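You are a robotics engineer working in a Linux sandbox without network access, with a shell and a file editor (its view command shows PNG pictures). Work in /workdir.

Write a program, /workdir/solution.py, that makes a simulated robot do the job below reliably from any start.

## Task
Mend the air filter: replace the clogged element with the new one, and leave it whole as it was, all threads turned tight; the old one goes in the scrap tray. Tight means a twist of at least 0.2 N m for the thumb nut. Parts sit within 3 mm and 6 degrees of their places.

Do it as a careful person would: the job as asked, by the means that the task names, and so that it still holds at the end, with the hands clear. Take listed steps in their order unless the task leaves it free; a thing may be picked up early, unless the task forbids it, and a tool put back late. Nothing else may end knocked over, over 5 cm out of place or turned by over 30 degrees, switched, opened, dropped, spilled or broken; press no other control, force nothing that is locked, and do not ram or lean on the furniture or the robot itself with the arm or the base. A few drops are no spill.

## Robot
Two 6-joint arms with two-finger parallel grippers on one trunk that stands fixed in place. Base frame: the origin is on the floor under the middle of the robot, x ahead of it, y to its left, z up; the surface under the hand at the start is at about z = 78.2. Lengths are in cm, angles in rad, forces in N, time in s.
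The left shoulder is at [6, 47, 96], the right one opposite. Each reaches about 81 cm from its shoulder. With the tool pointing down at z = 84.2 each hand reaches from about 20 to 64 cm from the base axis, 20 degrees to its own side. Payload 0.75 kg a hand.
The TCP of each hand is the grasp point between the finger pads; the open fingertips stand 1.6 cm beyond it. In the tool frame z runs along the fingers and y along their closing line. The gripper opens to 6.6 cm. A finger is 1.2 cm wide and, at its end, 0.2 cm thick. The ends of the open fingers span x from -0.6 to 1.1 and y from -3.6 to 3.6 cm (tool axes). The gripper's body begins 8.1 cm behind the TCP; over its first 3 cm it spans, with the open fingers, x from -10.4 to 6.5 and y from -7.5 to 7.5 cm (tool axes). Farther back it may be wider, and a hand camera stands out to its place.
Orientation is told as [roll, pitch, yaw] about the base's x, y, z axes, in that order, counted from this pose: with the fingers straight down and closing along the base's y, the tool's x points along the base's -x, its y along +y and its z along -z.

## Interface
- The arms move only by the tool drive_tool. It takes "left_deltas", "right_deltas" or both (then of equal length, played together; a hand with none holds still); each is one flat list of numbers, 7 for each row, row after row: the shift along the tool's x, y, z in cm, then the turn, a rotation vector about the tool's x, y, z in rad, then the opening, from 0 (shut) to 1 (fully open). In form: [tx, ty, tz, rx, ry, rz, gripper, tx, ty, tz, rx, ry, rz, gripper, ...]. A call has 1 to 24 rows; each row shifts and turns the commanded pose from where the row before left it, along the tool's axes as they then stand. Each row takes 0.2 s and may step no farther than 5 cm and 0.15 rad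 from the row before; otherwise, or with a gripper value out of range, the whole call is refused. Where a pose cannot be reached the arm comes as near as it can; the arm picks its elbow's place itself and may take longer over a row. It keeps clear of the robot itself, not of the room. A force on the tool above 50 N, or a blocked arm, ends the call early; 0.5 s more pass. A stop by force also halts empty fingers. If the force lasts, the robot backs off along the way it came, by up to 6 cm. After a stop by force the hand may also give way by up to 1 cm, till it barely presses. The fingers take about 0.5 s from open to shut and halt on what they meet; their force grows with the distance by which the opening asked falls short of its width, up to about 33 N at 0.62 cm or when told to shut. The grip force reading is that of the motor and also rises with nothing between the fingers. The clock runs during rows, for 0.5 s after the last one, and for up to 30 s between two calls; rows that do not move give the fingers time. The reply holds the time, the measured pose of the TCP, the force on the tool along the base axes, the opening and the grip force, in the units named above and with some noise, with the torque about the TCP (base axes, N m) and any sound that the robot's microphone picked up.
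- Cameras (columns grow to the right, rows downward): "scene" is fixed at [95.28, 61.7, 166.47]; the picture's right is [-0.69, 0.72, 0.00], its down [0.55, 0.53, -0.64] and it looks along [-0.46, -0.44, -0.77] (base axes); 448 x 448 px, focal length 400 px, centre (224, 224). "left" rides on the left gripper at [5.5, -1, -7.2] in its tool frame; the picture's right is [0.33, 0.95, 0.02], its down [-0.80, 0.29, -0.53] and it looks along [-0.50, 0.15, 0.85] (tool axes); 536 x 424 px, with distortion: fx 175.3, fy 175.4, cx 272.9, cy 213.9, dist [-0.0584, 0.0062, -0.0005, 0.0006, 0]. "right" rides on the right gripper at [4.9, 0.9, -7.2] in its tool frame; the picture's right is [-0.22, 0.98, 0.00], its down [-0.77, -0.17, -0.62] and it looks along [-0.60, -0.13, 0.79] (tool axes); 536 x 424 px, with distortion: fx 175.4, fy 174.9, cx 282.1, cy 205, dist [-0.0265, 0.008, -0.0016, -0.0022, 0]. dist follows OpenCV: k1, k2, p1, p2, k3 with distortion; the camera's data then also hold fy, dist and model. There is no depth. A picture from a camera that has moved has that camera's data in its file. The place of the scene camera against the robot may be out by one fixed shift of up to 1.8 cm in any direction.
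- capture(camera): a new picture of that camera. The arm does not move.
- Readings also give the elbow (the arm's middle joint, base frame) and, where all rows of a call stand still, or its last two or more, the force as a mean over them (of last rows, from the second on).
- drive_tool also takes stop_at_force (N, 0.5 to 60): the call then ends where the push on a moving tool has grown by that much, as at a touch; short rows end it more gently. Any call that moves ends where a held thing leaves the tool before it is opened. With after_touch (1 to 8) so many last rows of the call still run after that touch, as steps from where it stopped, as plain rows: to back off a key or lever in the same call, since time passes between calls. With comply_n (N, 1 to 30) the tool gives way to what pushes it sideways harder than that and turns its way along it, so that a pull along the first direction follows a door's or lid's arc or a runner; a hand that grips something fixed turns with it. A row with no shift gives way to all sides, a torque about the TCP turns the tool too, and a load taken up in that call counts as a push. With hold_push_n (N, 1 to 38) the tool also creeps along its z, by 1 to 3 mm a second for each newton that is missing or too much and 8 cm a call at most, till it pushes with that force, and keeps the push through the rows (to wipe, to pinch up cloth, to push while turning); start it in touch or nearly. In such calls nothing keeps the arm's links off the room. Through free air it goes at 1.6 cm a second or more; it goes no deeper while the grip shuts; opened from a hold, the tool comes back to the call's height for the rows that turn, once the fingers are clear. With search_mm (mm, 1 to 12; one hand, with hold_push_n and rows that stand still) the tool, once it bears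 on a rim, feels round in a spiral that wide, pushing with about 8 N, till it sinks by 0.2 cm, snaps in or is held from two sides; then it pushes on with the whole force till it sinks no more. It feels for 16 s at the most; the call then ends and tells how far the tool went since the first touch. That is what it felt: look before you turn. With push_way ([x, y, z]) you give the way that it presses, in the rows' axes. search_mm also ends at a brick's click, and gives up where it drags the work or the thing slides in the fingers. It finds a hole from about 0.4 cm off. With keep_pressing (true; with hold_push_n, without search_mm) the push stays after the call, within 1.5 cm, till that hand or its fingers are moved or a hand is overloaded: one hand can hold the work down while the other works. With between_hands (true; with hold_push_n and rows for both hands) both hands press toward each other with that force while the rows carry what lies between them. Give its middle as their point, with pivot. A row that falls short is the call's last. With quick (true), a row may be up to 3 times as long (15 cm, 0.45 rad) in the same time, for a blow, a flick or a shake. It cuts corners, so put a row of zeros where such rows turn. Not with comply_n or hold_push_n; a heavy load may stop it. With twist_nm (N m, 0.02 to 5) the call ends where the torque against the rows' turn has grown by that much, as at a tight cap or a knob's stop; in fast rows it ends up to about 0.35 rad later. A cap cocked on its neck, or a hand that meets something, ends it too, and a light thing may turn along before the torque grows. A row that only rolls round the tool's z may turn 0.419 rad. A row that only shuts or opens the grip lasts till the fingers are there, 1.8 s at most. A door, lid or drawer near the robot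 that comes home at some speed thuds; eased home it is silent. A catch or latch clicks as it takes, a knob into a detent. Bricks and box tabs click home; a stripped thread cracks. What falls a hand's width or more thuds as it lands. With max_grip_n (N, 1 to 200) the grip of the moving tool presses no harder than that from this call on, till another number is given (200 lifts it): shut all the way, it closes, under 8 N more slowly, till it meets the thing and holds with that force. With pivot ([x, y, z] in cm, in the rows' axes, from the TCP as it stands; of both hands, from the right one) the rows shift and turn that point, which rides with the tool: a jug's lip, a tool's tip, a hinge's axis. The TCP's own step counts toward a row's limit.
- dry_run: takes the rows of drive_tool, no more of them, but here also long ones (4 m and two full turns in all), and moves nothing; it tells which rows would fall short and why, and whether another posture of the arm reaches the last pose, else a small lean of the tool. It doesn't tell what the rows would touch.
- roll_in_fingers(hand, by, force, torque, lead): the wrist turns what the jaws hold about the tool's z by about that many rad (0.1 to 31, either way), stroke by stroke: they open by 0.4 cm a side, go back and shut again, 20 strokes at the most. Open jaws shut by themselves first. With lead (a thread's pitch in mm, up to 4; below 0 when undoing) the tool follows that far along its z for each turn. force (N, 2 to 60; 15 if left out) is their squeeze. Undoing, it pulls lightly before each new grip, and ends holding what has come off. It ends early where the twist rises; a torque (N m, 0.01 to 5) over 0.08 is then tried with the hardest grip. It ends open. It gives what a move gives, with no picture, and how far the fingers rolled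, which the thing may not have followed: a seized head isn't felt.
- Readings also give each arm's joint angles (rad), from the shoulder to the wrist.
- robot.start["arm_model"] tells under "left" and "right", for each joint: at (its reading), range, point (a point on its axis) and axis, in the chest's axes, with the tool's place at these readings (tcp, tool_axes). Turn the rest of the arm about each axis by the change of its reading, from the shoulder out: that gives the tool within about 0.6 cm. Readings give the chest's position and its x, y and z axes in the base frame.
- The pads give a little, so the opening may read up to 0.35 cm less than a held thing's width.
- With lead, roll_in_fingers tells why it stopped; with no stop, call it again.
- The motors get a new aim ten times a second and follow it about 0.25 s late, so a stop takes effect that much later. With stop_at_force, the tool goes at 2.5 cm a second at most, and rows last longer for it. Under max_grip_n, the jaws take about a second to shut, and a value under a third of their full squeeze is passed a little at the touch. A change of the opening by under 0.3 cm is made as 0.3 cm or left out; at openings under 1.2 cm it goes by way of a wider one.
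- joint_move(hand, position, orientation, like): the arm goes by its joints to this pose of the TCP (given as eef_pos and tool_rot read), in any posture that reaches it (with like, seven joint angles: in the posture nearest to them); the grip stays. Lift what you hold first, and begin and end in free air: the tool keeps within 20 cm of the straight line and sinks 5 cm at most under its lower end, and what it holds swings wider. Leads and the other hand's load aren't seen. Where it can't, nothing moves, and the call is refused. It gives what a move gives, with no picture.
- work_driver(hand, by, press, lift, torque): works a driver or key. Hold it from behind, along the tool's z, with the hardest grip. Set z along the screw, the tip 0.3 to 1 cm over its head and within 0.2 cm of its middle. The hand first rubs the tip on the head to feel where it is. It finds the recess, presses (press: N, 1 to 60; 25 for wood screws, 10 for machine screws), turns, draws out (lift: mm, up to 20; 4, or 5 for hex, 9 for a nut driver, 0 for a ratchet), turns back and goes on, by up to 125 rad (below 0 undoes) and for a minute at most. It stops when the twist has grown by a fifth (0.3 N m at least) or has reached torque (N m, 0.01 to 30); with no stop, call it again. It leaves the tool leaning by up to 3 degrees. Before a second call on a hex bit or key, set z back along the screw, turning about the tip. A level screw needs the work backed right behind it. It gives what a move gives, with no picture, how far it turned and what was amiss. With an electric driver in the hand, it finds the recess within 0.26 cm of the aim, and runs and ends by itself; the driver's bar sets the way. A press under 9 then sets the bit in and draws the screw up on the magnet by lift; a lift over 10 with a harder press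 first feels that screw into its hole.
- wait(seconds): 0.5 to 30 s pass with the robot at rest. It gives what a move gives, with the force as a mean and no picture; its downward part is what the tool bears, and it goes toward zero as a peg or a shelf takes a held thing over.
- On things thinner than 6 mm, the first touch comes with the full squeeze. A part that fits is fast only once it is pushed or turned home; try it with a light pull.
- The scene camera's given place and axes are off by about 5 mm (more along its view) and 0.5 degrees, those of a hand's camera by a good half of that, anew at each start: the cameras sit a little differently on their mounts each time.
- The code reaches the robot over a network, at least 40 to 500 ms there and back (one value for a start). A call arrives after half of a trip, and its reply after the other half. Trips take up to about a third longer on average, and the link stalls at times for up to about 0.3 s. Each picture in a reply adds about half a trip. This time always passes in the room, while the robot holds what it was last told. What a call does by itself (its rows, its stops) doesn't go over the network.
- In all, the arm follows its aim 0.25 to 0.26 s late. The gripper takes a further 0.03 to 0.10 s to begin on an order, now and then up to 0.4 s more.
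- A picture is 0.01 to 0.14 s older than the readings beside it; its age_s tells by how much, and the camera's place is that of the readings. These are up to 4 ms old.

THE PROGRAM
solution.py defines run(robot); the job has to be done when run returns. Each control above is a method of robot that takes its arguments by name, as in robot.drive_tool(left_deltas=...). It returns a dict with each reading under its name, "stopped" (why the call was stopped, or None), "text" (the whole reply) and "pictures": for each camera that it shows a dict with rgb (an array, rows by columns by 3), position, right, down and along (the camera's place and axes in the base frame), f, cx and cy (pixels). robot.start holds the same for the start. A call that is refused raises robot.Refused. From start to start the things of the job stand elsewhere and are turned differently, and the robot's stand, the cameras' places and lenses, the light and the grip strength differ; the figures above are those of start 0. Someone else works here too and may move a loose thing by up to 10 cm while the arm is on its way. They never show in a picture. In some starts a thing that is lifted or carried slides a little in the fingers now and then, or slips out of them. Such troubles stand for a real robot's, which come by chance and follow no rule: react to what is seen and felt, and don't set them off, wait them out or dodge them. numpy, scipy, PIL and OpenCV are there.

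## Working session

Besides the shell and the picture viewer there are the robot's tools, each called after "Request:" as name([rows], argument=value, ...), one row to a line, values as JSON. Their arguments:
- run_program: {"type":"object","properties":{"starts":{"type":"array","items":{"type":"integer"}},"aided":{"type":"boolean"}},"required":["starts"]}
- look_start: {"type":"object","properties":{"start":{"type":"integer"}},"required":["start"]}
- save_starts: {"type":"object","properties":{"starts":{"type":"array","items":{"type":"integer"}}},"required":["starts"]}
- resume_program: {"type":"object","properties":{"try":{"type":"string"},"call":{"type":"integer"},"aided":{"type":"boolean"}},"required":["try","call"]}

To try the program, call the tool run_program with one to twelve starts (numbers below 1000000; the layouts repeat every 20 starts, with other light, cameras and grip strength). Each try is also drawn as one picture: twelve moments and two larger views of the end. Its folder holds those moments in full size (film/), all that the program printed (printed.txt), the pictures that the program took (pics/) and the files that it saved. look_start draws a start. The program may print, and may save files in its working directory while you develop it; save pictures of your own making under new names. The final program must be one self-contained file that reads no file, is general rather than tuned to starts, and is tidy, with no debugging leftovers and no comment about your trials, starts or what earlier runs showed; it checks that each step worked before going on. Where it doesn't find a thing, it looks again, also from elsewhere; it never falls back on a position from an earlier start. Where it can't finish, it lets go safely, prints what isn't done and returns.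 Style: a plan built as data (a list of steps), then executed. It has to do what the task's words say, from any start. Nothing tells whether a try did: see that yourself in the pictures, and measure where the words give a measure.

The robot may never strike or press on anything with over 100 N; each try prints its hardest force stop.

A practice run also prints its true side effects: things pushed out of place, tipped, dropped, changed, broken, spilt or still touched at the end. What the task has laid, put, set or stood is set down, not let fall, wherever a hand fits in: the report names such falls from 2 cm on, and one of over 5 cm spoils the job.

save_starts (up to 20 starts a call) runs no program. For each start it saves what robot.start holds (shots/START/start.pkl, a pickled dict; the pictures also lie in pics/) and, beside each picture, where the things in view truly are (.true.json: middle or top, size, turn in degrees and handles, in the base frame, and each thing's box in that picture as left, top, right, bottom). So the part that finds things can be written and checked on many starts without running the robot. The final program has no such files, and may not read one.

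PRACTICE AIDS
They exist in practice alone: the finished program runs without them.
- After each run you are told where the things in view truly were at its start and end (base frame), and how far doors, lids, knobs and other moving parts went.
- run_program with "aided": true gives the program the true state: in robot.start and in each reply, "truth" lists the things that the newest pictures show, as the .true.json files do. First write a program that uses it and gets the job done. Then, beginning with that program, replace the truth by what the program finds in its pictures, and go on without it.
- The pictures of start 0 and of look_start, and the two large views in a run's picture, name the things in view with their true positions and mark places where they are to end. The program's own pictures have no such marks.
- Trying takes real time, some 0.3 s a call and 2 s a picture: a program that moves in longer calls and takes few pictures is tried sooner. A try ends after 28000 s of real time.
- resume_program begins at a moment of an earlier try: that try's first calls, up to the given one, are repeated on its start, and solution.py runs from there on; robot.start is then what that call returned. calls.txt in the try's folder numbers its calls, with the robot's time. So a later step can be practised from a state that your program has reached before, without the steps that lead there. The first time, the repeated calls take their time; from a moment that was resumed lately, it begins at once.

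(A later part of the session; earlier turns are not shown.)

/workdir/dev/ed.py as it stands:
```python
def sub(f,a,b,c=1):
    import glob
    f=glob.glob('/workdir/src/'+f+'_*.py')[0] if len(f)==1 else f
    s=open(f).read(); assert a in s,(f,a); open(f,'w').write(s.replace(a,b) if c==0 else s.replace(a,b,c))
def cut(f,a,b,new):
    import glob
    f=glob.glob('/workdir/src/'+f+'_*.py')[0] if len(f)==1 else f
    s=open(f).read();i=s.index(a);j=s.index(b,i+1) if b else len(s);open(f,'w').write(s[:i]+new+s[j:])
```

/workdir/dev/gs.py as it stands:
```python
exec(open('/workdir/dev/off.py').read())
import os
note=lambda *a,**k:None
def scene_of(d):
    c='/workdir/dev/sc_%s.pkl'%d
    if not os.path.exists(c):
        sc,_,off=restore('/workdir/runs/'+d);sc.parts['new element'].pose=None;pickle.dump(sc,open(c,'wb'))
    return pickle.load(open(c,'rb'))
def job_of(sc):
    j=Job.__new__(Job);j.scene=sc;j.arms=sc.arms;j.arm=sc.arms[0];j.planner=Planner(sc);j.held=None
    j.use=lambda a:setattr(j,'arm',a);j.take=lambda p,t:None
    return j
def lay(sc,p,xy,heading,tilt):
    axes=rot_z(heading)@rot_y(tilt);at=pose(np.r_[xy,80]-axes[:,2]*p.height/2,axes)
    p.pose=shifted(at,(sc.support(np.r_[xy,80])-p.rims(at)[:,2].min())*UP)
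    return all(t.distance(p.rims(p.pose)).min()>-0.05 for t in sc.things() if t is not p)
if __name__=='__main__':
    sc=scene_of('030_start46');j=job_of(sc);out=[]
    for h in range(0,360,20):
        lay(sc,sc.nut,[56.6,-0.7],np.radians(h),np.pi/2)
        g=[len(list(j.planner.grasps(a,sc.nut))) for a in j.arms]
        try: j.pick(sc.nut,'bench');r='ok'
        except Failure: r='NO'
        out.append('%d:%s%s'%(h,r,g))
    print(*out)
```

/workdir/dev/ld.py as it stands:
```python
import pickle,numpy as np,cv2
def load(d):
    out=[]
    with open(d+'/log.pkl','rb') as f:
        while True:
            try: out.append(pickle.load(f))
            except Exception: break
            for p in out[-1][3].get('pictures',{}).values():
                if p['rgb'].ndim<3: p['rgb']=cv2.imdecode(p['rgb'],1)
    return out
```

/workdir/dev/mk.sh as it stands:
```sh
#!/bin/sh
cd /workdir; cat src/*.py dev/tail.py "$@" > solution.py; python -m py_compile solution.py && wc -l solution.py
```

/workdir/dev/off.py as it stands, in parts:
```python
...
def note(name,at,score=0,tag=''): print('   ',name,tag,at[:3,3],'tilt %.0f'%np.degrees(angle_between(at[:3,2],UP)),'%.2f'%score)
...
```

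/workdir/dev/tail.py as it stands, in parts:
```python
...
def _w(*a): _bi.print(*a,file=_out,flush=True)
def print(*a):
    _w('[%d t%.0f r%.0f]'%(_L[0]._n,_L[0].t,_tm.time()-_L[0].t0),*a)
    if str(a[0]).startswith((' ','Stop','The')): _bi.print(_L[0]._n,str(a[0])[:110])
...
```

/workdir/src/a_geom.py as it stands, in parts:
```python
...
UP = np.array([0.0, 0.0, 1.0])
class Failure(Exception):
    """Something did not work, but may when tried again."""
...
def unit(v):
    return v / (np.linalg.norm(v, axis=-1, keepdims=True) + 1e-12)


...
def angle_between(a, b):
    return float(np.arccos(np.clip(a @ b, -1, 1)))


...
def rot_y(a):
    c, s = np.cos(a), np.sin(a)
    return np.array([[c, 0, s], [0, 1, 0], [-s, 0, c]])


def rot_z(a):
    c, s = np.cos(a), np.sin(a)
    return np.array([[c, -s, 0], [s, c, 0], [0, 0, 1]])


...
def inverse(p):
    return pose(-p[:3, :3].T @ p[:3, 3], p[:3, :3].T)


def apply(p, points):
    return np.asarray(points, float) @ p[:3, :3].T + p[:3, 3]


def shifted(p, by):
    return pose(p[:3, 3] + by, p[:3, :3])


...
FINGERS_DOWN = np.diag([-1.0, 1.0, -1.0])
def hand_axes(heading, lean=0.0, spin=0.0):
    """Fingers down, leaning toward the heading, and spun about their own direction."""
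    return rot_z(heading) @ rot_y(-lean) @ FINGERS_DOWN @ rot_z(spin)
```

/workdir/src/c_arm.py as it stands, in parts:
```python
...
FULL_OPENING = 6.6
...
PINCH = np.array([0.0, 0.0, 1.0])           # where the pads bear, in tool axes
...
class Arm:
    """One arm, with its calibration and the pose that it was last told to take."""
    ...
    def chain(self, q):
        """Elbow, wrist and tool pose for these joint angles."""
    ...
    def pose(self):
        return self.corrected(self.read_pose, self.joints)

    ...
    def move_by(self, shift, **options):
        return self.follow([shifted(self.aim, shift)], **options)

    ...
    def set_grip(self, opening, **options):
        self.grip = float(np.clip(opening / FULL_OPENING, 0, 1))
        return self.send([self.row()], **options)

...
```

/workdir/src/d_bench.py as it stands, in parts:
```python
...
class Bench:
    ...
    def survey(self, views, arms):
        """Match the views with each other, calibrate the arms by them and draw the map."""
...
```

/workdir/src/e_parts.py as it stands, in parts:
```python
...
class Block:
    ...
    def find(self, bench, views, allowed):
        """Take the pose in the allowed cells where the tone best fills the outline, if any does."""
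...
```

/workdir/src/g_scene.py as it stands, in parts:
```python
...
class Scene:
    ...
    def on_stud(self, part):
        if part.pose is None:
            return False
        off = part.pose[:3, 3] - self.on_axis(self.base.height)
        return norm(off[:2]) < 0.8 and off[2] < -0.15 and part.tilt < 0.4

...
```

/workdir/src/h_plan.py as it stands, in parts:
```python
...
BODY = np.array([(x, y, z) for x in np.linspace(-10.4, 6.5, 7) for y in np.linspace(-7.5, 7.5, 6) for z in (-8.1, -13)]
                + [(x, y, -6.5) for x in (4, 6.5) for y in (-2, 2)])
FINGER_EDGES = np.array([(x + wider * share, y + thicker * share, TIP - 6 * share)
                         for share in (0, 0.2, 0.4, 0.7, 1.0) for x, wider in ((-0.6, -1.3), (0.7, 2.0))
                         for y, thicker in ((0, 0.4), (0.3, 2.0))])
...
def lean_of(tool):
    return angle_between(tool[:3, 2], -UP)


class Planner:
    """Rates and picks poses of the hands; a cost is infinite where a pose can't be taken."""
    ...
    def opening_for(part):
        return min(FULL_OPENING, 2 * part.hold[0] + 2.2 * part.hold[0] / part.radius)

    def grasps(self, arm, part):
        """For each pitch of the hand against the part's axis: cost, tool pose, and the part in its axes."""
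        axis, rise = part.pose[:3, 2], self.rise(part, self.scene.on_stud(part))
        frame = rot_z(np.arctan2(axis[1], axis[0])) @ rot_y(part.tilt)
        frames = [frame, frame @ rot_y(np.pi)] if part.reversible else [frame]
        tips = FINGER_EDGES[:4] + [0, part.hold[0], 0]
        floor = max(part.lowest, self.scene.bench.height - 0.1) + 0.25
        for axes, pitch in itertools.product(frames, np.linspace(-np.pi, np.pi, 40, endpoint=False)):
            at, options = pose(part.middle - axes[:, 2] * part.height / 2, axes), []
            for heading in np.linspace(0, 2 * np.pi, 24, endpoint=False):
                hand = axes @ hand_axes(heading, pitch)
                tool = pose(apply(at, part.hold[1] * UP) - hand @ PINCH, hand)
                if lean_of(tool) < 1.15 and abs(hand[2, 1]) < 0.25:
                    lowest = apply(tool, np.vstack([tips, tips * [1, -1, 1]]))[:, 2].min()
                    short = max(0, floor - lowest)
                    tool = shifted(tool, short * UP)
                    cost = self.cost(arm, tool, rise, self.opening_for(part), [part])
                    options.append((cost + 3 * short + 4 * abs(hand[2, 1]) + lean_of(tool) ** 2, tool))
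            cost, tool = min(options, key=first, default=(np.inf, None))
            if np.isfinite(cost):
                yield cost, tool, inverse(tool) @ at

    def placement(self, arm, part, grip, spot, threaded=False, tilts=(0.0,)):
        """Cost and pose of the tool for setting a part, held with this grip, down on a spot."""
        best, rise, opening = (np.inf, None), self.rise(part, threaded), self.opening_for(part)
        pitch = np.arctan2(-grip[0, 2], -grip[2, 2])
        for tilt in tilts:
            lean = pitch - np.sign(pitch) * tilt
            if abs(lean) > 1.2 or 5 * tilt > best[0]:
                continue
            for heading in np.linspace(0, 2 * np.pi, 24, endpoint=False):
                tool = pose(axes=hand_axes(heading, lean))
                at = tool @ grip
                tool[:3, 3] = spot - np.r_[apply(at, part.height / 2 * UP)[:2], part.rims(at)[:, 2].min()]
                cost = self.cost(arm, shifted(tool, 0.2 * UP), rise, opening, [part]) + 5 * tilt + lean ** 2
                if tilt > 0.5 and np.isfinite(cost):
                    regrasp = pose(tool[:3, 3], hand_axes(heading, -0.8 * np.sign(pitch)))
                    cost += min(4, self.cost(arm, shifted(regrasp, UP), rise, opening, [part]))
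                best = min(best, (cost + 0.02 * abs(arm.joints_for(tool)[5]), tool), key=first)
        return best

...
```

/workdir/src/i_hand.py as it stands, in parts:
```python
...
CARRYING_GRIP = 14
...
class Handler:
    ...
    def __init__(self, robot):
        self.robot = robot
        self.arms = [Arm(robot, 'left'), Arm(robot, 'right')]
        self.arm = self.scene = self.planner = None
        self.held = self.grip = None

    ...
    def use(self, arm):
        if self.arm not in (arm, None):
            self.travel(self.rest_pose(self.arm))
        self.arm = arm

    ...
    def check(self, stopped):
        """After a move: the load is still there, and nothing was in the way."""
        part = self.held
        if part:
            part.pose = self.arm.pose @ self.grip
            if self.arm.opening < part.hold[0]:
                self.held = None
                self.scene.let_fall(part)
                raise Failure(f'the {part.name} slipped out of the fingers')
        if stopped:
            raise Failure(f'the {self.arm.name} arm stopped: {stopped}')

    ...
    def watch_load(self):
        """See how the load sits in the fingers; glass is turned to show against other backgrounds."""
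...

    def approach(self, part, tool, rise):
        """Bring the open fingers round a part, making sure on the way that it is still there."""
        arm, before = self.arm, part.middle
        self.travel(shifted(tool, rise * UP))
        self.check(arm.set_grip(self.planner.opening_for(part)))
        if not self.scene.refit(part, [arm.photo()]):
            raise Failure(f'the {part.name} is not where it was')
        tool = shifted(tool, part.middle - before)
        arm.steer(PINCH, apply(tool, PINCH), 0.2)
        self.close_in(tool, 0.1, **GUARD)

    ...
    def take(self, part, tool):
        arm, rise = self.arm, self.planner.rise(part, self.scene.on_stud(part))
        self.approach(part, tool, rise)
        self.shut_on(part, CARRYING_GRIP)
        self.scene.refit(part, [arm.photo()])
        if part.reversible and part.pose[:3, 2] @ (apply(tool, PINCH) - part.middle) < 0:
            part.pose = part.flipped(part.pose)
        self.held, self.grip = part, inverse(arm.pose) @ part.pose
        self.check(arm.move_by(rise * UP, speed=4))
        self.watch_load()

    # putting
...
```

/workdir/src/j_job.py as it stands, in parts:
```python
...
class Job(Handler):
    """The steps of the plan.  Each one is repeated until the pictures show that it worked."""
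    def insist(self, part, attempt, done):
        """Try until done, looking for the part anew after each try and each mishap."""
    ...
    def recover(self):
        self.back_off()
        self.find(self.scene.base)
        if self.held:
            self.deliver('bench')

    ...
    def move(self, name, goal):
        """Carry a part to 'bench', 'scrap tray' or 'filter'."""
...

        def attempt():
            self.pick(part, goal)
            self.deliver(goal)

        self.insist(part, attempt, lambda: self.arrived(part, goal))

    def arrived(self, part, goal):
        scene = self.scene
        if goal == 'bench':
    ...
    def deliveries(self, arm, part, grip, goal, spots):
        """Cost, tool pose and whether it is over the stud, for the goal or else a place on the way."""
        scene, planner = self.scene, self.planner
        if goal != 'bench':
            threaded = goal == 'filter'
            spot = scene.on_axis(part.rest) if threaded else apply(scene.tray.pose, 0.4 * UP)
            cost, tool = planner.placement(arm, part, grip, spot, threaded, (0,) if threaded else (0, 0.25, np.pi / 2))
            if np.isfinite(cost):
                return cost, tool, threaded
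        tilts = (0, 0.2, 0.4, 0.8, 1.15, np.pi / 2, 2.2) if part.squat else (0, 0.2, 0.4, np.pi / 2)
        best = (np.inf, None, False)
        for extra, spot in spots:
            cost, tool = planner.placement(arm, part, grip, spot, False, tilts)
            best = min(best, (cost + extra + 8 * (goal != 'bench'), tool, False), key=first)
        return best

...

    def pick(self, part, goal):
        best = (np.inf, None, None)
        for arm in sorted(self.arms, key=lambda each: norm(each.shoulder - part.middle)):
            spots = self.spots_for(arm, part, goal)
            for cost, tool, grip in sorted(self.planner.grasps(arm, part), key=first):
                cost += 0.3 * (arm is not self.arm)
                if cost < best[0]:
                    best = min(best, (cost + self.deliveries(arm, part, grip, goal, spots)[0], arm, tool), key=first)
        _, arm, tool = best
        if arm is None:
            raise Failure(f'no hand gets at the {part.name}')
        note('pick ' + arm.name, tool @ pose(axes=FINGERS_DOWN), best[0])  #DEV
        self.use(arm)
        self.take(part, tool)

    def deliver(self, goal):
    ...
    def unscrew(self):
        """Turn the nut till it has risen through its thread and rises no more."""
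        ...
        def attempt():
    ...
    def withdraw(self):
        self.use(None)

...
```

```bash
cd /workdir/dev && cat > e_next.py <<'EOF'
from ed import *
cut('h',"    def grasps(","    def placement(",'''    def pinching(self, part, point, hand, opening):
        """The pose that pinches a point of a part, and how far it is raised to keep the tips off the ground."""
        tool, tips = pose(point - hand @ PINCH, hand), FINGER_EDGES[:4] + [0, opening / 2, 0]
        floor = max(part.lowest, self.scene.bench.height - 0.1) + 0.25
        short = max(0, floor - apply(tool, np.vstack([tips, tips * [1, -1, 1]]))[:, 2].min())
        return shifted(tool, short * UP), short

    def grasps(self, arm, part):
        """For each pitch of the hand against the part's axis: cost, tool pose, and the part in its axes."""
        axis, rise = part.pose[:3, 2], self.rise(part, self.scene.on_stud(part))
        frame = rot_z(np.arctan2(axis[1], axis[0])) @ rot_y(part.tilt)
        frames = [frame, frame @ rot_y(np.pi)] if part.reversible else [frame]
        for axes, pitch in itertools.product(frames, np.linspace(-np.pi, np.pi, 40, endpoint=False)):
            at, options = pose(part.middle - axes[:, 2] * part.height / 2, axes), []
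            for heading in np.linspace(0, 2 * np.pi, 24 if part.tilt < 0.3 else 48, endpoint=False):
                hand = axes @ hand_axes(heading, pitch)
                if lean_of(pose(axes=hand)) < 1.15 and abs(hand[2, 1]) < (0.25 if part.squat else 0.65):
                    tool, short = self.pinching(part, apply(at, part.hold[1] * UP), hand, 2 * part.hold[0])
                    cost = self.cost(arm, tool, rise, self.opening_for(part), [part])
                    options.append((cost + 3 * short + 4 * abs(hand[2, 1]) + lean_of(tool) ** 2, tool))
            cost, tool = min(options, key=first, default=(np.inf, None))
            if np.isfinite(cost):
                yield cost, tool, inverse(tool) @ at

    def any_grasp(self, arm, part):
        """Cost and pose of the tool that has a part between its wide open fingers, however it lies."""
        options, rims = [(np.inf, None)], part.rims(part.pose)
        for heading, lean in itertools.product(np.linspace(0, 2 * np.pi, 36, endpoint=False), np.linspace(-1.2, 1.2, 17)):
            hand = hand_axes(heading, lean)
            width = 2 * abs((rims - part.middle) @ hand[:, 1]).max()
            if width < FULL_OPENING - 0.4:
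                tool, short = self.pinching(part, part.middle, hand, FULL_OPENING)
                cost = self.cost(arm, tool, self.rise(part, False), ignore=[part])
                askew = abs(np.sin(2 * angle_between(hand[:, 1], part.pose[:3, 2])))
                options.append((cost + 3 * short + askew + lean ** 2, tool))
        return min(options, key=first)

''')
EOF
python e_next.py; cd ..; time python dev/gs2.py v
```

```text
('thumb nut', 0) {'ok': 46, 'NO': 2}
('thumb nut', 0.7) {'rough': 12, 'ok': 33, 'NO': 3}
('thumb nut', 1.6) {'rough': 13, 'ok': 31, 'NO': 4}
('thumb nut', 3.1) {'ok': 45, 'NO': 3}
('retainer', 0) {'ok': 48}
('retainer', 2.2) {'ok': 41, 'rough': 6, 'NO': 1}
('retainer', 1.6) {'ok': 43, 'NO': 1, 'rough': 4}
('retainer', 3.1) {'ok': 45, 'NO': 3}
('clogged element', 1.6) {'ok': 91, 'NO': 1, 'rough': 4}
('bowl', 1.6) {'ok': 95, 'rough': 1}
[('46', 'thu', 1.6, [54, 7], 8, 151), ('46', 'thu', 3.1, [54, 6], 7, 92), ('46', 'ret', 1.6, [54, 6], 8, 305), ('46', 'clo', 1.6, [57, 4], 10, 301), ('62', 'thu', 0, [49, 4], 7, 103), ('62', 'thu', 0.7, [39, -4], 7, 214), ('62', 'thu', 1.6, [49, 1], 7, 113), ('62', 'ret', 2.2, [50, 0], 7, 145), ('62', 'ret', 3.1, [50, 5], 7, 200), ('71', 'thu', 0, [50, -5], 7, 226), ('71', 'thu', 1.6, [48, -1], 7, 320), ('71', 'thu', 3.1, [47, 0], 7, 117), ('71', 'ret', 3.1, [50, -9], 7, 219), ('77', 'thu', 0.7, [49, 2], 6, 299), ('77', 'thu', 0.7, [49, 2], 6, 35), ('77', 'thu', 1.6, [50, -2], 5, 164), ('77', 'thu', 3.1, [54, -2], 9, 129), ('77', 'ret', 3.1, [52, -2], 7, 55)]
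real	0m55.728s
user	0m55.780s
sys	0m0.116s
```

```bash
cd /workdir/dev && cat > e_next.py <<'EOF'
from ed import *
cut('h',"    def any_grasp(","    def placement(",'''    def any_grasp(self, arm, part):
        """Cost, tool pose and opening that bring a part between the fingers, however it lies."""
        options, rims = [(np.inf, None, None)], part.rims(part.pose) - part.middle
        for heading, lean, spin in itertools.product(np.arange(0, 2 * np.pi, 0.175), np.linspace(-1.2, 1.2, 17),
                                                     (0, -0.35, 0.35)):
            hand = hand_axes(heading, lean, spin)
            width = 2 * abs(rims @ hand[:, 1]).max()
            opening = min(width + 1.2, FULL_OPENING)
            tool, short = self.pinching(part, part.middle, hand, opening)
            if width < FULL_OPENING - 0.4 and short < 0.7:
                cost = self.cost(arm, tool, self.rise(part, False), opening, [part])
                askew = abs(np.sin(2 * angle_between(hand[:, 1], part.pose[:3, 2])))
                options.append((cost + 3 * short + askew + 4 * abs(hand[2, 1]) + lean ** 2, tool, opening))
        return min(options, key=first)

''')
EOF
python e_next.py; cd ..; time python dev/gs2.py v
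```

```text
('thumb nut', 0) {'ok': 46, 'NO': 1, 'rough': 1}
('thumb nut', 0.7) {'rough': 15, 'ok': 33}
('thumb nut', 1.6) {'rough': 17, 'ok': 31}
('thumb nut', 3.1) {'ok': 45, 'rough': 2, 'NO': 1}
('retainer', 0) {'ok': 48}
('retainer', 2.2) {'ok': 41, 'rough': 7}
('retainer', 1.6) {'ok': 43, 'rough': 5}
('retainer', 3.1) {'ok': 45, 'NO': 3}
('clogged element', 1.6) {'ok': 91, 'rough': 5}
('bowl', 1.6) {'ok': 95, 'rough': 1}
[('62', 'thu', 0, [49, 4], 7, 103), ('62', 'ret', 3.1, [50, 5], 7, 200), ('71', 'thu', 3.1, [47, 0], 7, 117), ('71', 'ret', 3.1, [50, -9], 7, 219), ('77', 'ret', 3.1, [52, -2], 7, 55)]
real	1m19.733s
user	1m19.693s
sys	0m0.103s
```

```bash
cd /workdir/dev && cat > e_next.py <<'EOF'
from ed import *
sub('i',"self.held = self.grip = None","self.held = self.grip = self.width = None       # the load, its pose in the tool and the opening")
sub('i',"if self.arm.opening < part.hold[0]:","if self.arm.opening < 0.45 * self.width:")
sub('i',"def approach(self, part, tool, rise):","def approach(self, part, tool, rise, opening=None):")
sub('i',"""        self.check(arm.set_grip(self.planner.opening_for(part)))
        if not self.scene.refit""","""        self.check(arm.set_grip(opening or self.planner.opening_for(part)))
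        if not self.scene.refit""")
sub('i',"""        self.held, self.grip = part, inverse(arm.pose) @ part.pose
        self.check(arm.move_by(rise * UP, speed=4))
        self.watch_load()
""",'''        self.lift(part, rise)

    def take_anyhow(self, part, tool, opening):
        """Take a part in a makeshift grip; the fingers' gap tells how it has swung round in them."""
        arm, rise = self.arm, self.planner.rise(part, False)
        self.approach(part, tool, rise, opening)
        self.check(arm.set_grip(0, max_grip_n=CARRYING_GRIP))
        if arm.opening < 0.8:
            raise Failure(f'the fingers missed the {part.name}')
        across, lying = arm.pose[:3, 1], shifted(part.pose, -part.middle)
        swing = min(np.linspace(-1.5, 1.5, 61),
                    key=lambda a: abs(np.ptp(part.rims(lying) @ rot_z(-a) @ across) - arm.opening) + 0.3 * abs(a))
        part.pose = pose(part.middle + across * (across @ (arm.pose[:3, 3] - part.middle)), rot_z(swing)) @ lying
        note('anyhow', pose([opening, arm.opening, swing]))  #DEV
        self.lift(part, rise)

    def lift(self, part, rise):
        self.held, self.grip, self.width = part, inverse(self.arm.pose) @ part.pose, self.arm.opening
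        self.check(self.arm.move_by(rise * UP, speed=4))
        self.watch_load()
''')
sub('h',"        pitch = np.arctan2(-grip[0, 2], -grip[2, 2])\n","        by_its_ends = abs(grip[1, 2]) > 0.8\n        pitch = 0.4 if by_its_ends else np.arctan2(-grip[0, 2], -grip[2, 2])\n")
sub('j',"""        def attempt():
            self.pick(part, goal)
            self.deliver(goal)

        self.insist(part, attempt, lambda: self.arrived(part, goal))
""","""        def attempt():
            if self.pick(part, goal):
                self.deliver(goal)
            else:
                self.fetch(part)

        self.insist(part, attempt, lambda: self.arrived(part, goal))
""")
sub('j',"""    def pick(self, part, goal):
""",'''    def pick(self, part, goal):
        """Take a part in the grip that suits its goal best; tells whether there is one."""
''')
sub('j',"""        if arm is None:
            raise Failure(f'no hand gets at the {part.name}')
        note('pick ' + arm.name, tool @ pose(axes=FINGERS_DOWN), best[0])  #DEV
        self.use(arm)
        self.take(part, tool)
""",'''        if arm:
            note('pick ' + arm.name, tool @ pose(axes=FINGERS_DOWN), best[0], 'slope %.2f' % tool[2, 1])  #DEV
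            self.use(arm)
            self.take(part, tool)
        return arm is not None

    def fetch(self, part):
        """Bring a part that lies awkwardly to a handier spot."""
        cost, tool, opening, arm = min(((*self.planner.any_grasp(arm, part), arm) for arm in self.arms), key=first)
        if self.scene.on_stud(part) or not np.isfinite(cost):
            raise Failure(f'no hand gets at the {part.name}')
        note('fetch ' + arm.name, tool @ pose(axes=FINGERS_DOWN), cost)  #DEV
        self.use(arm)
        self.take_anyhow(part, tool, opening)
        self.deliver('bench')
''')
sub('j',"else (0, 0.2, 0.4, np.pi / 2)\n","else (0, 0.2, 0.4, np.pi / 2, np.pi)\n") if False else None
EOF
python e_next.py
cat > x6.py <<'EOF'
def _run(robot):
    j=Job(robot);j.survey();sc=j.scene;pl=j.planner;rng=np.random.default_rng(int(sc.scale*1e5))
    def lay(name,tilt):
        p=sc.parts[name]
        j.deliveries=lambda arm,part,grip,goal,spots:min([(*pl.placement(arm,part,grip,s,False,(tilt,)),False) for e,s in spots],key=first)
        try: j.pick(p,'bench');j.deliver('bench')
        except Failure as e: print('  lay',e);del j.deliveries;j.recover();j.deliveries=0
        del j.deliveries;j.find(p);_w('C laid',name,'%.2f'%p.tilt)
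    def forced(name,slope):
        p=sc.parts[name];skew=rng.choice([0.2,0.7]);a=p.pose[:3,2]*[1,1,0]
        if slope: pl.pinching=lambda part,pt,h,o:(lambda t,s:(t,s+5*(abs(h[2,1])<slope)))(*Planner.pinching(pl,part,pt,h,o))
        else: pl.pinching=lambda part,pt,h,o:(lambda t,s:(t,s+5*(abs(np.arccos(min(1,abs(h[:,1]@unit(a))))-skew)>.2)))(*Planner.pinching(pl,part,pt,h,o))
        try:
            if slope: j.pick(p,'bench');j.deliver('bench')
            else: j.fetch(p)
        except Failure as e: print('  forced',e);j.recover()
        del pl.pinching;j.find(p);_w('C forced',name,slope,skew,'%.2f'%p.tilt)
        if not j.arrived(p,'bench'): j.move(name,'bench')
        _w('C done',name)
    lay('new element',np.pi/2);forced('new element',0.4)
    lay('new element',np.pi/2);forced('new element',0)
    j.unscrew()
    lay('thumb nut',np.pi/2);forced('thumb nut',0)
    lay('thumb nut',0.8);forced('thumb nut',0)
    lay('bowl',np.pi/2);forced('bowl',0.5)
    lay('retainer',np.pi/2);forced('retainer',0)
    j.withdraw()
EOF
cd ..; dev/mk.sh dev/x6.py
```

```text
2018 solution.py
```

Request:
run_program(starts=[106,105,103,101], aided=true)

```text
start 106: the program ran to its end; ended at 238 s after 173 calls; force stops 0; side effects: none; picture: runs/032_start106/film.png
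truly, at the start (base frame, cm): air filter base middle [46.5, 6.6, 84.5], turned -63.0 degrees; new element middle [48.4, 24.0, 81.8], turned -82.0 degrees; element retainer middle [46.5, 6.6, 88.1], turned -63.0 degrees; filter bowl middle [46.5, 6.6, 85.8], turned -63.0 degrees; thumb nut middle [46.5, 6.6, 90.2], turned -63.0 degrees; clogged element middle [46.5, 6.6, 84.8], turned -63.0 degrees; scrap top [49.2, -16.4, 78.7], turned -77.0 degrees; scrap tray middle [49.2, -16.4, 79.7], turned -77.0 degrees; spares board middle [48.4, 22.9, 78.8], turned -86.0 degrees; air filter leaflet middle [41.3, 58.1, 92.4], turned -79.0 degrees; used cotton swab middle [67.9, 28.1, 78.5], turned -77.0 degrees
truly, at the end (base frame, cm): air filter base middle [46.5, 6.6, 84.5], turned -63.0 degrees; new element middle [38.6, 17.6, 80.2], turned 174.0 degrees; element retainer middle [46.5, 6.6, 88.1], turned -63.0 degrees; filter bowl middle [46.5, 6.6, 85.8], turned -63.0 degrees; thumb nut middle [46.5, 6.6, 90.2], turned -63.0 degrees; clogged element middle [46.5, 6.6, 84.8], turned -63.0 degrees; scrap top [49.2, -16.4, 78.7], turned -77.0 degrees; spares board middle [48.4, 22.9, 78.8], turned -86.0 degrees; air hose middle [72.0, 19.2, 79.1]; scrap tray middle [49.2, -16.4, 79.7], turned -77.0 degrees; air filter leaflet middle [41.3, 58.1, 92.4], turned -79.0 degrees; mixing cup middle [64.0, 50.6, 80.2], turned -57.0 degrees
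truly, parts that move: airbrush needle stop turns from 0 (shut) to 360 (open) degrees: 0 at the start, 0 to 0 on the way, 0 at the end; airbrush air button slides from 0 (shut) to 2 (open) mm: -0 at the start, -0 to -0 on the way, -0 at the end
171   forced
'new element',np.pi/2);forced('new element',0)
                               ~~~~~~^^^^^^^^^^^^^^^^^
  File "solution.py", line 2007, in forced
    except Failure as e: print('  forced',e);j.recover()
                                             ~~~~~~~~~^^
  File "solution.py", line 1635, in recover
    self.back_off()
    ~~~~~~~~~~~~~^^
  File "solution.py", line 1632, in back_off
    self.check(None)
    ~~~~~~~~~~^^^^^^
  File "solution.py", line 1383, in check
    raise Failure(f'the {part.name} slipped out of the fingers')
<run_path>.Failure: the new element slipped out of the fingers

start 105: the program ran to its end; ended at 146 s after 104 calls; force stops 0; side effects: af element is still touched; picture: runs/032_start105/film.png
truly, at the start (base frame, cm): air filter base middle [34.3, 11.6, 84.6], turned -112.0 degrees; new element middle [42.0, 24.1, 81.9], turned 45.0 degrees; element retainer middle [34.3, 11.6, 88.1], turned -112.0 degrees; filter bowl middle [34.3, 11.6, 85.9], turned -112.0 degrees; thumb nut middle [34.3, 11.6, 90.2], turned -86.0 degrees; clogged element middle [34.3, 11.6, 84.8], turned -112.0 degrees; scrap top [41.4, -13.0, 79.0], turned -83.0 degrees; scrap tray middle [41.4, -13.0, 80.2], turned -83.0 degrees; spares board middle [39.6, 26.9, 79.1], turned -98.0 degrees; airbrush needle stop middle [56.0, -27.4, 79.2], turned to 0.0 degrees (shut 0.0, open 360.0)
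truly, at the end (base frame, cm): air filter base middle [34.3, 11.6, 84.6], turned -112.0 degrees; new element middle [29.6, -0.6, 81.3], turned -56.0 degrees; element retainer middle [34.3, 11.6, 88.1], turned -112.0 degrees; filter bowl middle [34.3, 11.6, 85.9], turned -112.0 degrees; thumb nut middle [34.3, 11.6, 90.2], turned -86.0 degrees; clogged element middle [34.3, 11.6, 84.8], turned -112.0 degrees; scrap top [41.4, -13.0, 79.0], turned -83.0 degrees; scrap tray middle [41.4, -13.0, 80.2], turned -83.0 degrees; spares board middle [39.6, 26.9, 79.1], turned -98.0 degrees; airbrush needle stop middle [56.0, -27.4, 79.2], turned to 0.0 degrees (shut 0.0, open 360.0); air hose middle [65.5, 12.0, 79.5]; used cotton swab middle [62.2, 21.5, 78.8], turned -89.0 degrees; airbrush air button middle [57.9, -32.8, 79.6], slid to -0.0 (shut 0.0, open 0.2); airbrush middle [55.0, -33.8, 79.5], turned -87.0 degrees
truly, parts that move: airbrush needle stop turns from 0 (shut) to 360 (open) degrees: 0 at the start, 0 to 0 on the way, 0 at the end; airbrush air button slides from 0 (shut) to 2 (open) mm: -0 at the start, -0 to -0 on the way, -0 at the end
87   lay
                                 ~~~~~~~~~~~~~^^^^^^
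  File "solution.py", line 1559, in set_down
    self.lower(part.rims(at)[:, 2].min())
    ~~~~~~~~~~^^^^^^^^^^^^^^^^^^^^^^^^^^^
  File "solution.py", line 1544, in lower
    self.check(arm.follow([shifted(arm.swayed(apply(self.grip, bore), 0.6 * miss), -step * UP)], **GUARD))
    ~~~~~~~~~~^^^^^^^^^^^^^^^^^^^^^^^^^^^^^^^^^^^^^^^^^^^^^^^^^^^^^^^^^^^^^^^^^^^^^^^^^^^^^^^^^^^^^^^^^^^^
  File "solution.py", line 1385, in check
    raise Failure(f'the {self.arm.name} arm stopped: {stopped}')
<run_path>.Failure: the left arm stopped: out of reach

start 103: the program ran to its end; ended at 1333 s after 744 calls; force stops 0; side effects: none; picture: runs/032_start103/film.png
truly, at the start (base frame, cm): air filter base middle [37.9, 10.4, 84.7], turned -27.0 degrees; new element middle [39.0, 32.8, 82.0], turned 95.0 degrees; element retainer middle [37.9, 10.4, 88.2], turned -27.0 degrees; filter bowl middle [37.9, 10.4, 86.0], turned -27.0 degrees; thumb nut middle [37.9, 10.4, 90.2], turned -27.0 degrees; clogged element middle [37.9, 10.4, 84.9], turned -27.0 degrees; scrap top [41.9, -10.1, 79.1], turned -99.0 degrees; scrap tray middle [41.9, -10.1, 80.2], turned -99.0 degrees; spares board middle [35.5, 31.7, 79.1], turned -75.0 degrees
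truly, at the end (base frame, cm): air filter base middle [37.9, 10.4, 84.7], turned -27.0 degrees; new element middle [49.8, 16.3, 81.1], turned -30.0 degrees; element retainer middle [37.9, 10.4, 88.2], turned -27.0 degrees; filter bowl middle [49.7, 33.1, 81.3], turned -61.0 degrees; clogged element middle [37.9, 10.4, 84.9], turned -27.0 degrees; scrap top [41.9, -10.1, 79.1], turned -99.0 degrees; spares board middle [35.5, 31.7, 79.1], turned -75.0 degrees; used cotton swab middle [64.4, 31.2, 78.8], turned -81.0 degrees; mixing cup middle [60.4, 51.1, 80.7], turned -82.0 degrees; air hose middle [68.5, 22.1, 79.5]; used paper wad middle [77.6, 45.2, 80.0]; air filter leaflet middle [42.1, 65.3, 91.8], turned -78.0 degrees; sponge middle [80.1, 22.3, 80.3]; mixing cup middle [73.8, 58.1, 80.7], turned -38.0 degrees; nozzle cap middle [88.5, 26.6, 90.9], turned -70.0 degrees; paint bottle middle [88.5, 26.6, 84.5], turned -70.0 degrees
truly, parts that move: airbrush needle stop turns from 0 (shut) to 360 (open) degrees: 0 at the start, 0 to 0 on the way, 0 at the end; airbrush air button slides from 0 (shut) to 2 (open) mm: -0 at the start, -0 to -0 on the way, -0 at the end
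410   forced
469   lay
Traceback (most recent call last):
  File "solution.py", line 1986, in run
    try: _run(_L[0])
         ~~~~^^^^^^^
  File "solution.py", line 2016, in _run
    lay('bowl',np.pi/2);forced('bowl',0.5)
    ~~~^^^^^^^^^^^^^^^^
  File "solution.py", line 1999, in lay
    del j.deliveries;j.find(p);_w('C laid',name,'%.2f'%p.tilt)
                     ~~~~~~^^^
  File "solution.py", line 1445, in find
    raise DeadEnd(f'the {part.name} is nowhere to be seen')
<run_path>.DeadEnd: the bowl is nowhere to be seen

start 101: the program ran to its end; ended at 396 s after 308 calls; force stops 0; side effects: none; picture: runs/032_start101/film.png
truly, at the start (base frame, cm): air filter base middle [39.5, -9.3, 84.4], turned -46.0 degrees; new element middle [46.9, 15.7, 81.8], turned -92.0 degrees; element retainer middle [39.5, -9.3, 87.9], turned -46.0 degrees; filter bowl middle [39.5, -9.3, 85.6], turned -46.0 degrees; thumb nut middle [39.5, -9.3, 89.9], turned -110.0 degrees; clogged element middle [39.5, -9.3, 84.6], turned -46.0 degrees; scrap top [41.0, -37.0, 78.8], turned -74.0 degrees; spares board middle [46.7, 12.9, 78.8], turned -145.0 degrees; scrap tray middle [41.0, -37.0, 80.0], turned -74.0 degrees; air hose middle [66.7, -2.3, 79.2]; used cotton swab middle [67.2, 6.5, 78.6], turned -93.0 degrees; airbrush needle stop middle [57.7, -41.8, 78.9], turned to 0.0 degrees (shut 0.0, open 360.0); air filter leaflet middle [46.9, 45.3, 92.6], turned -94.0 degrees; airbrush middle [56.3, -48.2, 79.2], turned -91.0 degrees
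truly, at the end (base frame, cm): air filter base middle [39.5, -9.3, 84.4], turned -46.0 degrees; new element middle [31.7, -3.2, 80.2], turned 75.0 degrees; element retainer middle [39.5, -9.3, 87.9], turned -46.0 degrees; filter bowl middle [39.5, -9.3, 85.6], turned -46.0 degrees; thumb nut middle [39.5, -9.3, 89.9], turned -110.0 degrees; clogged element middle [39.5, -9.3, 84.6], turned -46.0 degrees; scrap top [41.0, -37.0, 78.8], turned -74.0 degrees; spares board middle [46.7, 12.9, 78.8], turned -145.0 degrees; air filter leaflet middle [46.9, 45.3, 92.6], turned -94.0 degrees; scrap tray middle [41.0, -37.0, 80.0], turned -74.0 degrees; air hose middle [66.7, -2.3, 79.2]; used cotton swab middle [67.2, 6.5, 78.6], turned -93.0 degrees
truly, parts that move: airbrush needle stop turns from 0 (shut) to 360 (open) degrees: 0 at the start, 0 to 0 on the way, 0 at the end
107   forced
134   the right arm stopped: it does not get to the height
162   the right arm stopped: out of reach
184   the right arm stopped: out of reach
208   the right arm stopped: out of reach
235   the right arm stopped: out of reach
260   the right arm stopped: out of reach
290   the right arm stopped: it does not get to the height
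n _run
    lay('new element',np.pi/2);forced('new element',0.4)
                               ~~~~~~^^^^^^^^^^^^^^^^^^^
  File "solution.py", line 2009, in forced
    if not j.arrived(p,'bench'): j.move(name,'bench')
                                 ~~~~~~^^^^^^^^^^^^^^
  File "solution.py", line 1672, in move
    self.insist(part, attempt, lambda: self.arrived(part, goal))
    ~~~~~~~~~~~^^^^^^^^^^^^^^^^^^^^^^^^^^^^^^^^^^^^^^^^^^^^^^^^^
  File "solution.py", line 1619, in insist
    raise DeadEnd(f'too many tries with the {part.name}')
<run_path>.DeadEnd: too many tries with the new element
```

```bash
cd /workdir && f(){ grep -v -E "step |regrip|^ +(File|try|\^|~)" runs/032_start$1/notes.txt | sed -E 's/new element/el/; s/ +/ /g' | cut -c1-230; }; echo 101; f 101 | awk '{n=$1; gsub(/[^0-9]/,"",n)} n>=84 && n<=165' | head -40; echo 105; f 105 | tail -n +2 | head -12
```

```text
101
 85 el held [34.43 -3.66 85.3 ] tilt 88 0.64 | true [31.8, -3.2] z0 83.1 tilt 89 yaw 74.0
 89 down [34.45 -3.33 80.01] tilt 90 -0.13 
 100 el 2 [34.07 -3.82 79.99] tilt 91 0.56 | true [31.7, -3.2] z0 78.0 tilt 90 yaw 75.0
 100 pick right slope 0.00 [30.11 -2.79 80.72] tilt 37 17.43 
 106 el 1 [33.98 -3.92 79.99] tilt 91 0.54 | true [31.7, -3.2] z0 78.0 tilt 90 yaw 75.0
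 117 filter 2 [39.36 -9.27 78.39] tilt 0 0.58 | true [39.5, -9.3] z0 78.4 tilt 0 yaw -46.0
 126 el 2 [34.01 -3.89 79.83] tilt 89 0.52 | true [31.7, -3.2] z0 78.0 tilt 90 yaw 75.0
 126 pick right slope 0.00 [30.09 -2.84 80.73] tilt 35 1.79 
 129 el 1 [33.96 -3.9 79.83] tilt 89 0.73 | true [31.7, -3.2] z0 78.0 tilt 90 yaw 75.0
 143 filter 2 [39.36 -9.27 78.39] tilt 0 0.57 | true [39.5, -9.3] z0 78.4 tilt 0 yaw -46.0
 152 el 2 [34.02 -3.89 79.95] tilt 88 0.50 | true [31.7, -3.2] z0 78.0 tilt 90 yaw 75.0
 152 pick right slope 0.00 [30.11 -2.85 80.89] tilt 34 1.77 
 155 el 1 [33.87 -3.89 79.95] tilt 88 0.53 | true [31.7, -3.2] z0 78.0 tilt 90 yaw 75.0
105
 58 el search 6 [41.98 23.52 79.25] tilt 2 0.55 | true [42.0, 24.1] z0 79.5 tilt 0 yaw 45.0
 67 el 2 [42.15 23.64 79.32] tilt 0 0.72 | true [42.0, 24.1] z0 79.5 tilt 0 yaw 45.0
 67 pick left slope -0.00 [42.61 23.11 83.51] tilt 45 9.33 
 70 el 1 [42.18 23.62 79.32] tilt 0 0.69 | true [42.0, 24.1] z0 79.5 tilt 0 yaw 45.0
 78 el 1 [42.26 23.72 79.32] tilt 0 0.70 | true [42.0, 24.2] z0 79.5 tilt 0 yaw 45.0
 80 el held [42.17 23.76 84.61] tilt 0 0.76 | true [42.0, 24.2] z0 84.7 tilt 0 yaw 45.0
 80 put [27.86 -0.41 81.41] tilt 47 8.69 
 84 el held [32.37 -1.54 85.46] tilt 90 0.67 | true [29.7, -0.5] z0 83.8 tilt 90 yaw 75.0
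 [87 drive_tool] left hand out of reach, approached as far as the arm can: row 1 (row 1: the arm would meet the robot's body; short by 0.3 cm and 0.0 rad)
[87 t123 r135] lay the left arm stopped: out of reach
 96 filter 2 [34.51 11.12 78.53] tilt 0 0.52 | true [34.3, 11.6] z0 78.6 tilt 0 yaw -112.0
 96 put [28.95 -1.64 83.2 ] tilt 43 0.98 
```

```bash
cd /workdir && grep -h -o -E "\(row [0-9]+: [^;]*|REFUSED.*" runs/0{2,3}*/notes.txt | sed -E 's/row [0-9]+//; s/REFUSED [0-9]+/REF/' | cut -c1-150 | sort | uniq -c; f(){ grep -v -E "step |regrip|^ +(File|try|\^|~)" runs/032_start$1/notes.txt | sed -E 's/new element/el/; s/thumb nut/nut/; s/ +/ /g' | cut -c1-200; }; f 101 | grep -E "reach|height" | head -4; echo 106; f 106 | sed -n '/C done/,$p' | tail -n +9 | head -8; echo 103;  f 103 | grep -E "^C|fetch|anyhow|pick|\] +(lay|forced)|drive_tool\]"
```

```text
      9 (: the arm would meet the robot's body
     23 REF joint_move it found no way there; nothing moved
 [107 drive_tool] right hand out of reach, approached as far as the arm can: row 10 (row 10: the arm would meet the robot's body; short by 0.5 cm and 0.0 rad)
[107 t150 r156] forced the right arm stopped: out of reach
[134 t184 r181] the right arm stopped: it does not get to the height
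 [162 drive_tool] right hand out of reach, approached as far as the arm can: row 1 (row 1: the arm would meet the robot's body; short by 0.3 cm and 0.0 rad)
106
 158 el 2 [41.51 17.3 80.01] tilt 90 0.62 | true [39.2, 16.8] z0 77.8 tilt 90 yaw 105.0
C laid el 1.56
 158 fetch left [38.76 16.7 80.99] tilt 17 1.56 
 161 el 1 [41.39 17.3 80.01] tilt 90 0.57 | true [39.2, 16.8] z0 77.8 tilt 90 yaw 105.0
 167 anyhow [ 6.6 5.96 -0.15] tilt 0 0.00 
 169 el held [41.34 16.92 85.45] tilt 82 0.29 | true [39.1, 16.7] z0 83.7 tilt 90 yaw 104.0
 169 put [38.35 16.83 82.11] tilt 47 3.11 
 REFUSED 170 joint_move it found no way there; nothing moved
103
 67 pick left slope 0.00 [37.72 32.43 83.65] tilt 45 9.32 
C laid el 1.54
 100 pick left slope 0.00 [49.74 18.04 81.06] tilt 34 16.76 
C forced el 0.4 0.2 0.00
C done el
 135 pick left slope 0.00 [50.19 16.78 82.73] tilt 45 9.80 
C laid el 1.54
 162 fetch left [49.86 16.31 81.22] tilt 0 0.85 
 172 anyhow [6.6 5.18 0.45] tilt 0 0.00 
C forced el 0 0.7 1.58
 210 pick left slope 0.00 [44.88 21.96 80.92] tilt 36 2.23 
C done el
 376 pick left slope -0.00 [36.64 9.99 91.68] tilt 63 9.99 
C laid nut 1.57
 407 fetch left [40.97 22.52 81. ] tilt 9 1.00 
[410 t722 r745] forced the nut is not where it was
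C forced nut 0 0.7 1.59
 426 pick left slope 0.00 [41.37 23.03 80.87] tilt 28 3.39 
C done nut
 456 pick left slope 0.00 [41.83 22.74 80.68] tilt 18 5.08 
 [469 drive_tool] stopped in row 7 (left hand): the held thing left the tool; the commanded pose is now the measured one
[469 t826 r831] lay the nut slipped out of the fingers
C laid nut 0.00
 484 fetch left [40.51 21.23 80.65] tilt 9 1.43 
 492 anyhow [3.96 2.7 0. ] tilt 0 0.00 
C forced nut 0 0.2 0.00
C done nut
 510 pick left slope 0.00 [36.96 9.62 88.71] tilt 54 9.25 
```

```bash
cd /workdir && f(){ grep -v -E "step |regrip|^ +(File|try|\^|~)" runs/032_start$1/notes.txt | sed -E 's/new element/el/; s/thumb nut/nut/; s/ +/ /g' | cut -c1-200; }; f 103 | awk '{n=$1; gsub(/[^0-9]/,"",n)} (n+0>=400 && n+0<=412) || (n+0>=520)' | sed -E '12,$s/\|.*//' | head -44; cat > dev/kb.py <<'EOF'
exec(open('/workdir/dev/off.py').read())
for d in ('032_start101','032_start105'):
    L=load('/workdir/runs/'+d);rb=types.SimpleNamespace(start=L[0][3]);arms={h:Arm(rb,h) for h in ('left','right')}
    for n,name,kw,r in L:
        if 'would meet' in r.get('text',''):
            a=arms['left' if 'left_deltas' in kw else 'right'];a.reading=r;e,w,t=a.chain(a.joints);B=apply(t,BODY)
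            print(n,a.name,'q',a.joints,'wrist',w,'tcp',t[:3,3],'body',B[B[:,0].argmin()],B[B[:,2].argmin()])
EOF
python dev/kb.py | sed -n '1,2p;7,9p'
```

```text
 407 nut 2 [40.65 21.75 80.01] tilt 90 0.40 | true [41.6, 22.6] z0 78.1 tilt 90 yaw 150.0
 407 fetch left [40.97 22.52 81. ] tilt 9 1.00 
 410 nut 1 [40.63 21.73 80.01] tilt 90 0.32 | true [41.6, 22.6] z0 78.1 tilt 90 yaw 150.0
[410 t722 r745] forced the nut is not where it was
 521 filter 1 [37.38 10.03 78.83] tilt 0 0.60 | true [37.9, 10.4] z0 78.6 tilt 0 yaw -27.0
 528 bowl held [37.67 9.84 92.41] tilt 0 0.40 | true [38.0, 10.0] z0 92.2 tilt 1 yaw -144.0
 528 put [46.84 31.81 82.24] tilt 36 8.30 
 537 bowl held [52.2 34.9 88.5] tilt 89 0.27 | true [49.7, 33.4] z0 85.3 tilt 88 yaw -51.0
 543 down [52.19 34.69 81.21] tilt 90 -0.28 
 552 bowl 2 [52.08 34.83 81.17] tilt 90 0.28 | true [49.7, 33.1] z0 78.1 tilt 90 yaw -61.0
 566 bowl search 4 [52.08 34.99 82.08] tilt 99 0.22 | true [49.7, 33.1] z0 78.1 tilt 90 yaw -61.0
 566 bowl search 4 [52.12 34.9 81.33] tilt 91 0.21 
 566 bowl search 4 [44.31 28.52 86.35] tilt 161 0.09 
 566 bowl search 4 [46. 37.46 81.18] tilt 74 0.13 
 566 bowl search 4 [52.11 35.05 82.44] tilt 102 0.21 
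 566 bowl search 3 [48.98 23.27 81.56] tilt 94 0.11 
 566 bowl search 4 [47.35 36.5 81.47] tilt 63 0.16 
 566 bowl search 3 [64.75 40.81 83.41] tilt 111 0.16 
 574 bowl 2 [52.14 34.76 81.63] tilt 98 0.04 
 580 bowl 2 [52.11 34.78 81.17] tilt 90 0.27 
 586 bowl 2 [51.94 35. 82.35] tilt 107 -0.04 
 646 bowl search 6 [52.38 34.79 81.55] tilt 92 0.23 
 646 bowl search 6 [52.38 34.79 81.54] tilt 91 0.23 
 646 bowl search 6 [50.45 32.73 85.92] tilt 143 0.19 
 646 bowl search 6 [50.99 32.16 85.44] tilt 139 0.17 
 646 bowl search 6 [52.37 34.8 81.61] tilt 92 0.23 
 653 bowl 2 [52.11 34.78 81.15] tilt 90 0.28 
 659 bowl 2 [52.1 34.78 81.16] tilt 90 0.28 
 665 bowl 2 [52.1 34.77 81.17] tilt 90 0.28 
 725 bowl search 6 [52.35 34.79 81.6 ] tilt 92 0.23 
 725 bowl search 6 [52.35 34.79 81.59] tilt 92 0.23 
 725 bowl search 6 [50.13 32.33 86.23] tilt 143 0.21 
 725 bowl search 6 [39.5 31.03 80.77] tilt 59 0.17 
 725 bowl search 6 [45.94 30.38 82.97] tilt 107 0.18 
 725 bowl search 6 [52.37 34.79 81.61] tilt 92 0.23 
 725 bowl search 6 [52.38 34.8 81.49] tilt 90 0.22 
 732 bowl 2 [52.11 34.77 81.18] tilt 90 0.28 
 738 bowl 2 [52.1 34.77 81.14] tilt 90 0.28 
 744 bowl 2 [52.1 34.79 81.14] tilt 90 0.28 
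107 right q [ 1.32  0.72  1.45 -0.75  1.11 -1.13] wrist [18.27  0.5  97.87] tcp [30.07 -2.58 82.06] body [12.39 -5.21 85.8 ] [15.29 -5.97 81.92]
162 right q [ 1.3   0.72  1.44 -0.7   1.09 -1.17] wrist [19.16  0.4  97.7 ] tcp [30.13 -2.53 81.28] body [12.65 -5.14 85.87] [15.35 -5.86 81.84]
87 left q [-1.41  0.62  1.72  1.2   0.79 -2.  ] wrist [13.03  3.68 96.04] tcp [27.15 -0.62 82.59] body [11.57 -3.68 86.51] [17.79  0.17 82.16]
104 left q [-1.39  0.96  0.96  0.73  1.52  1.09] wrist [16.21 -8.22 97.77] tcp [28.59 -1.65 83.55] body [10.48 -2.98 85.42] [13.52 -1.37 81.93]
```

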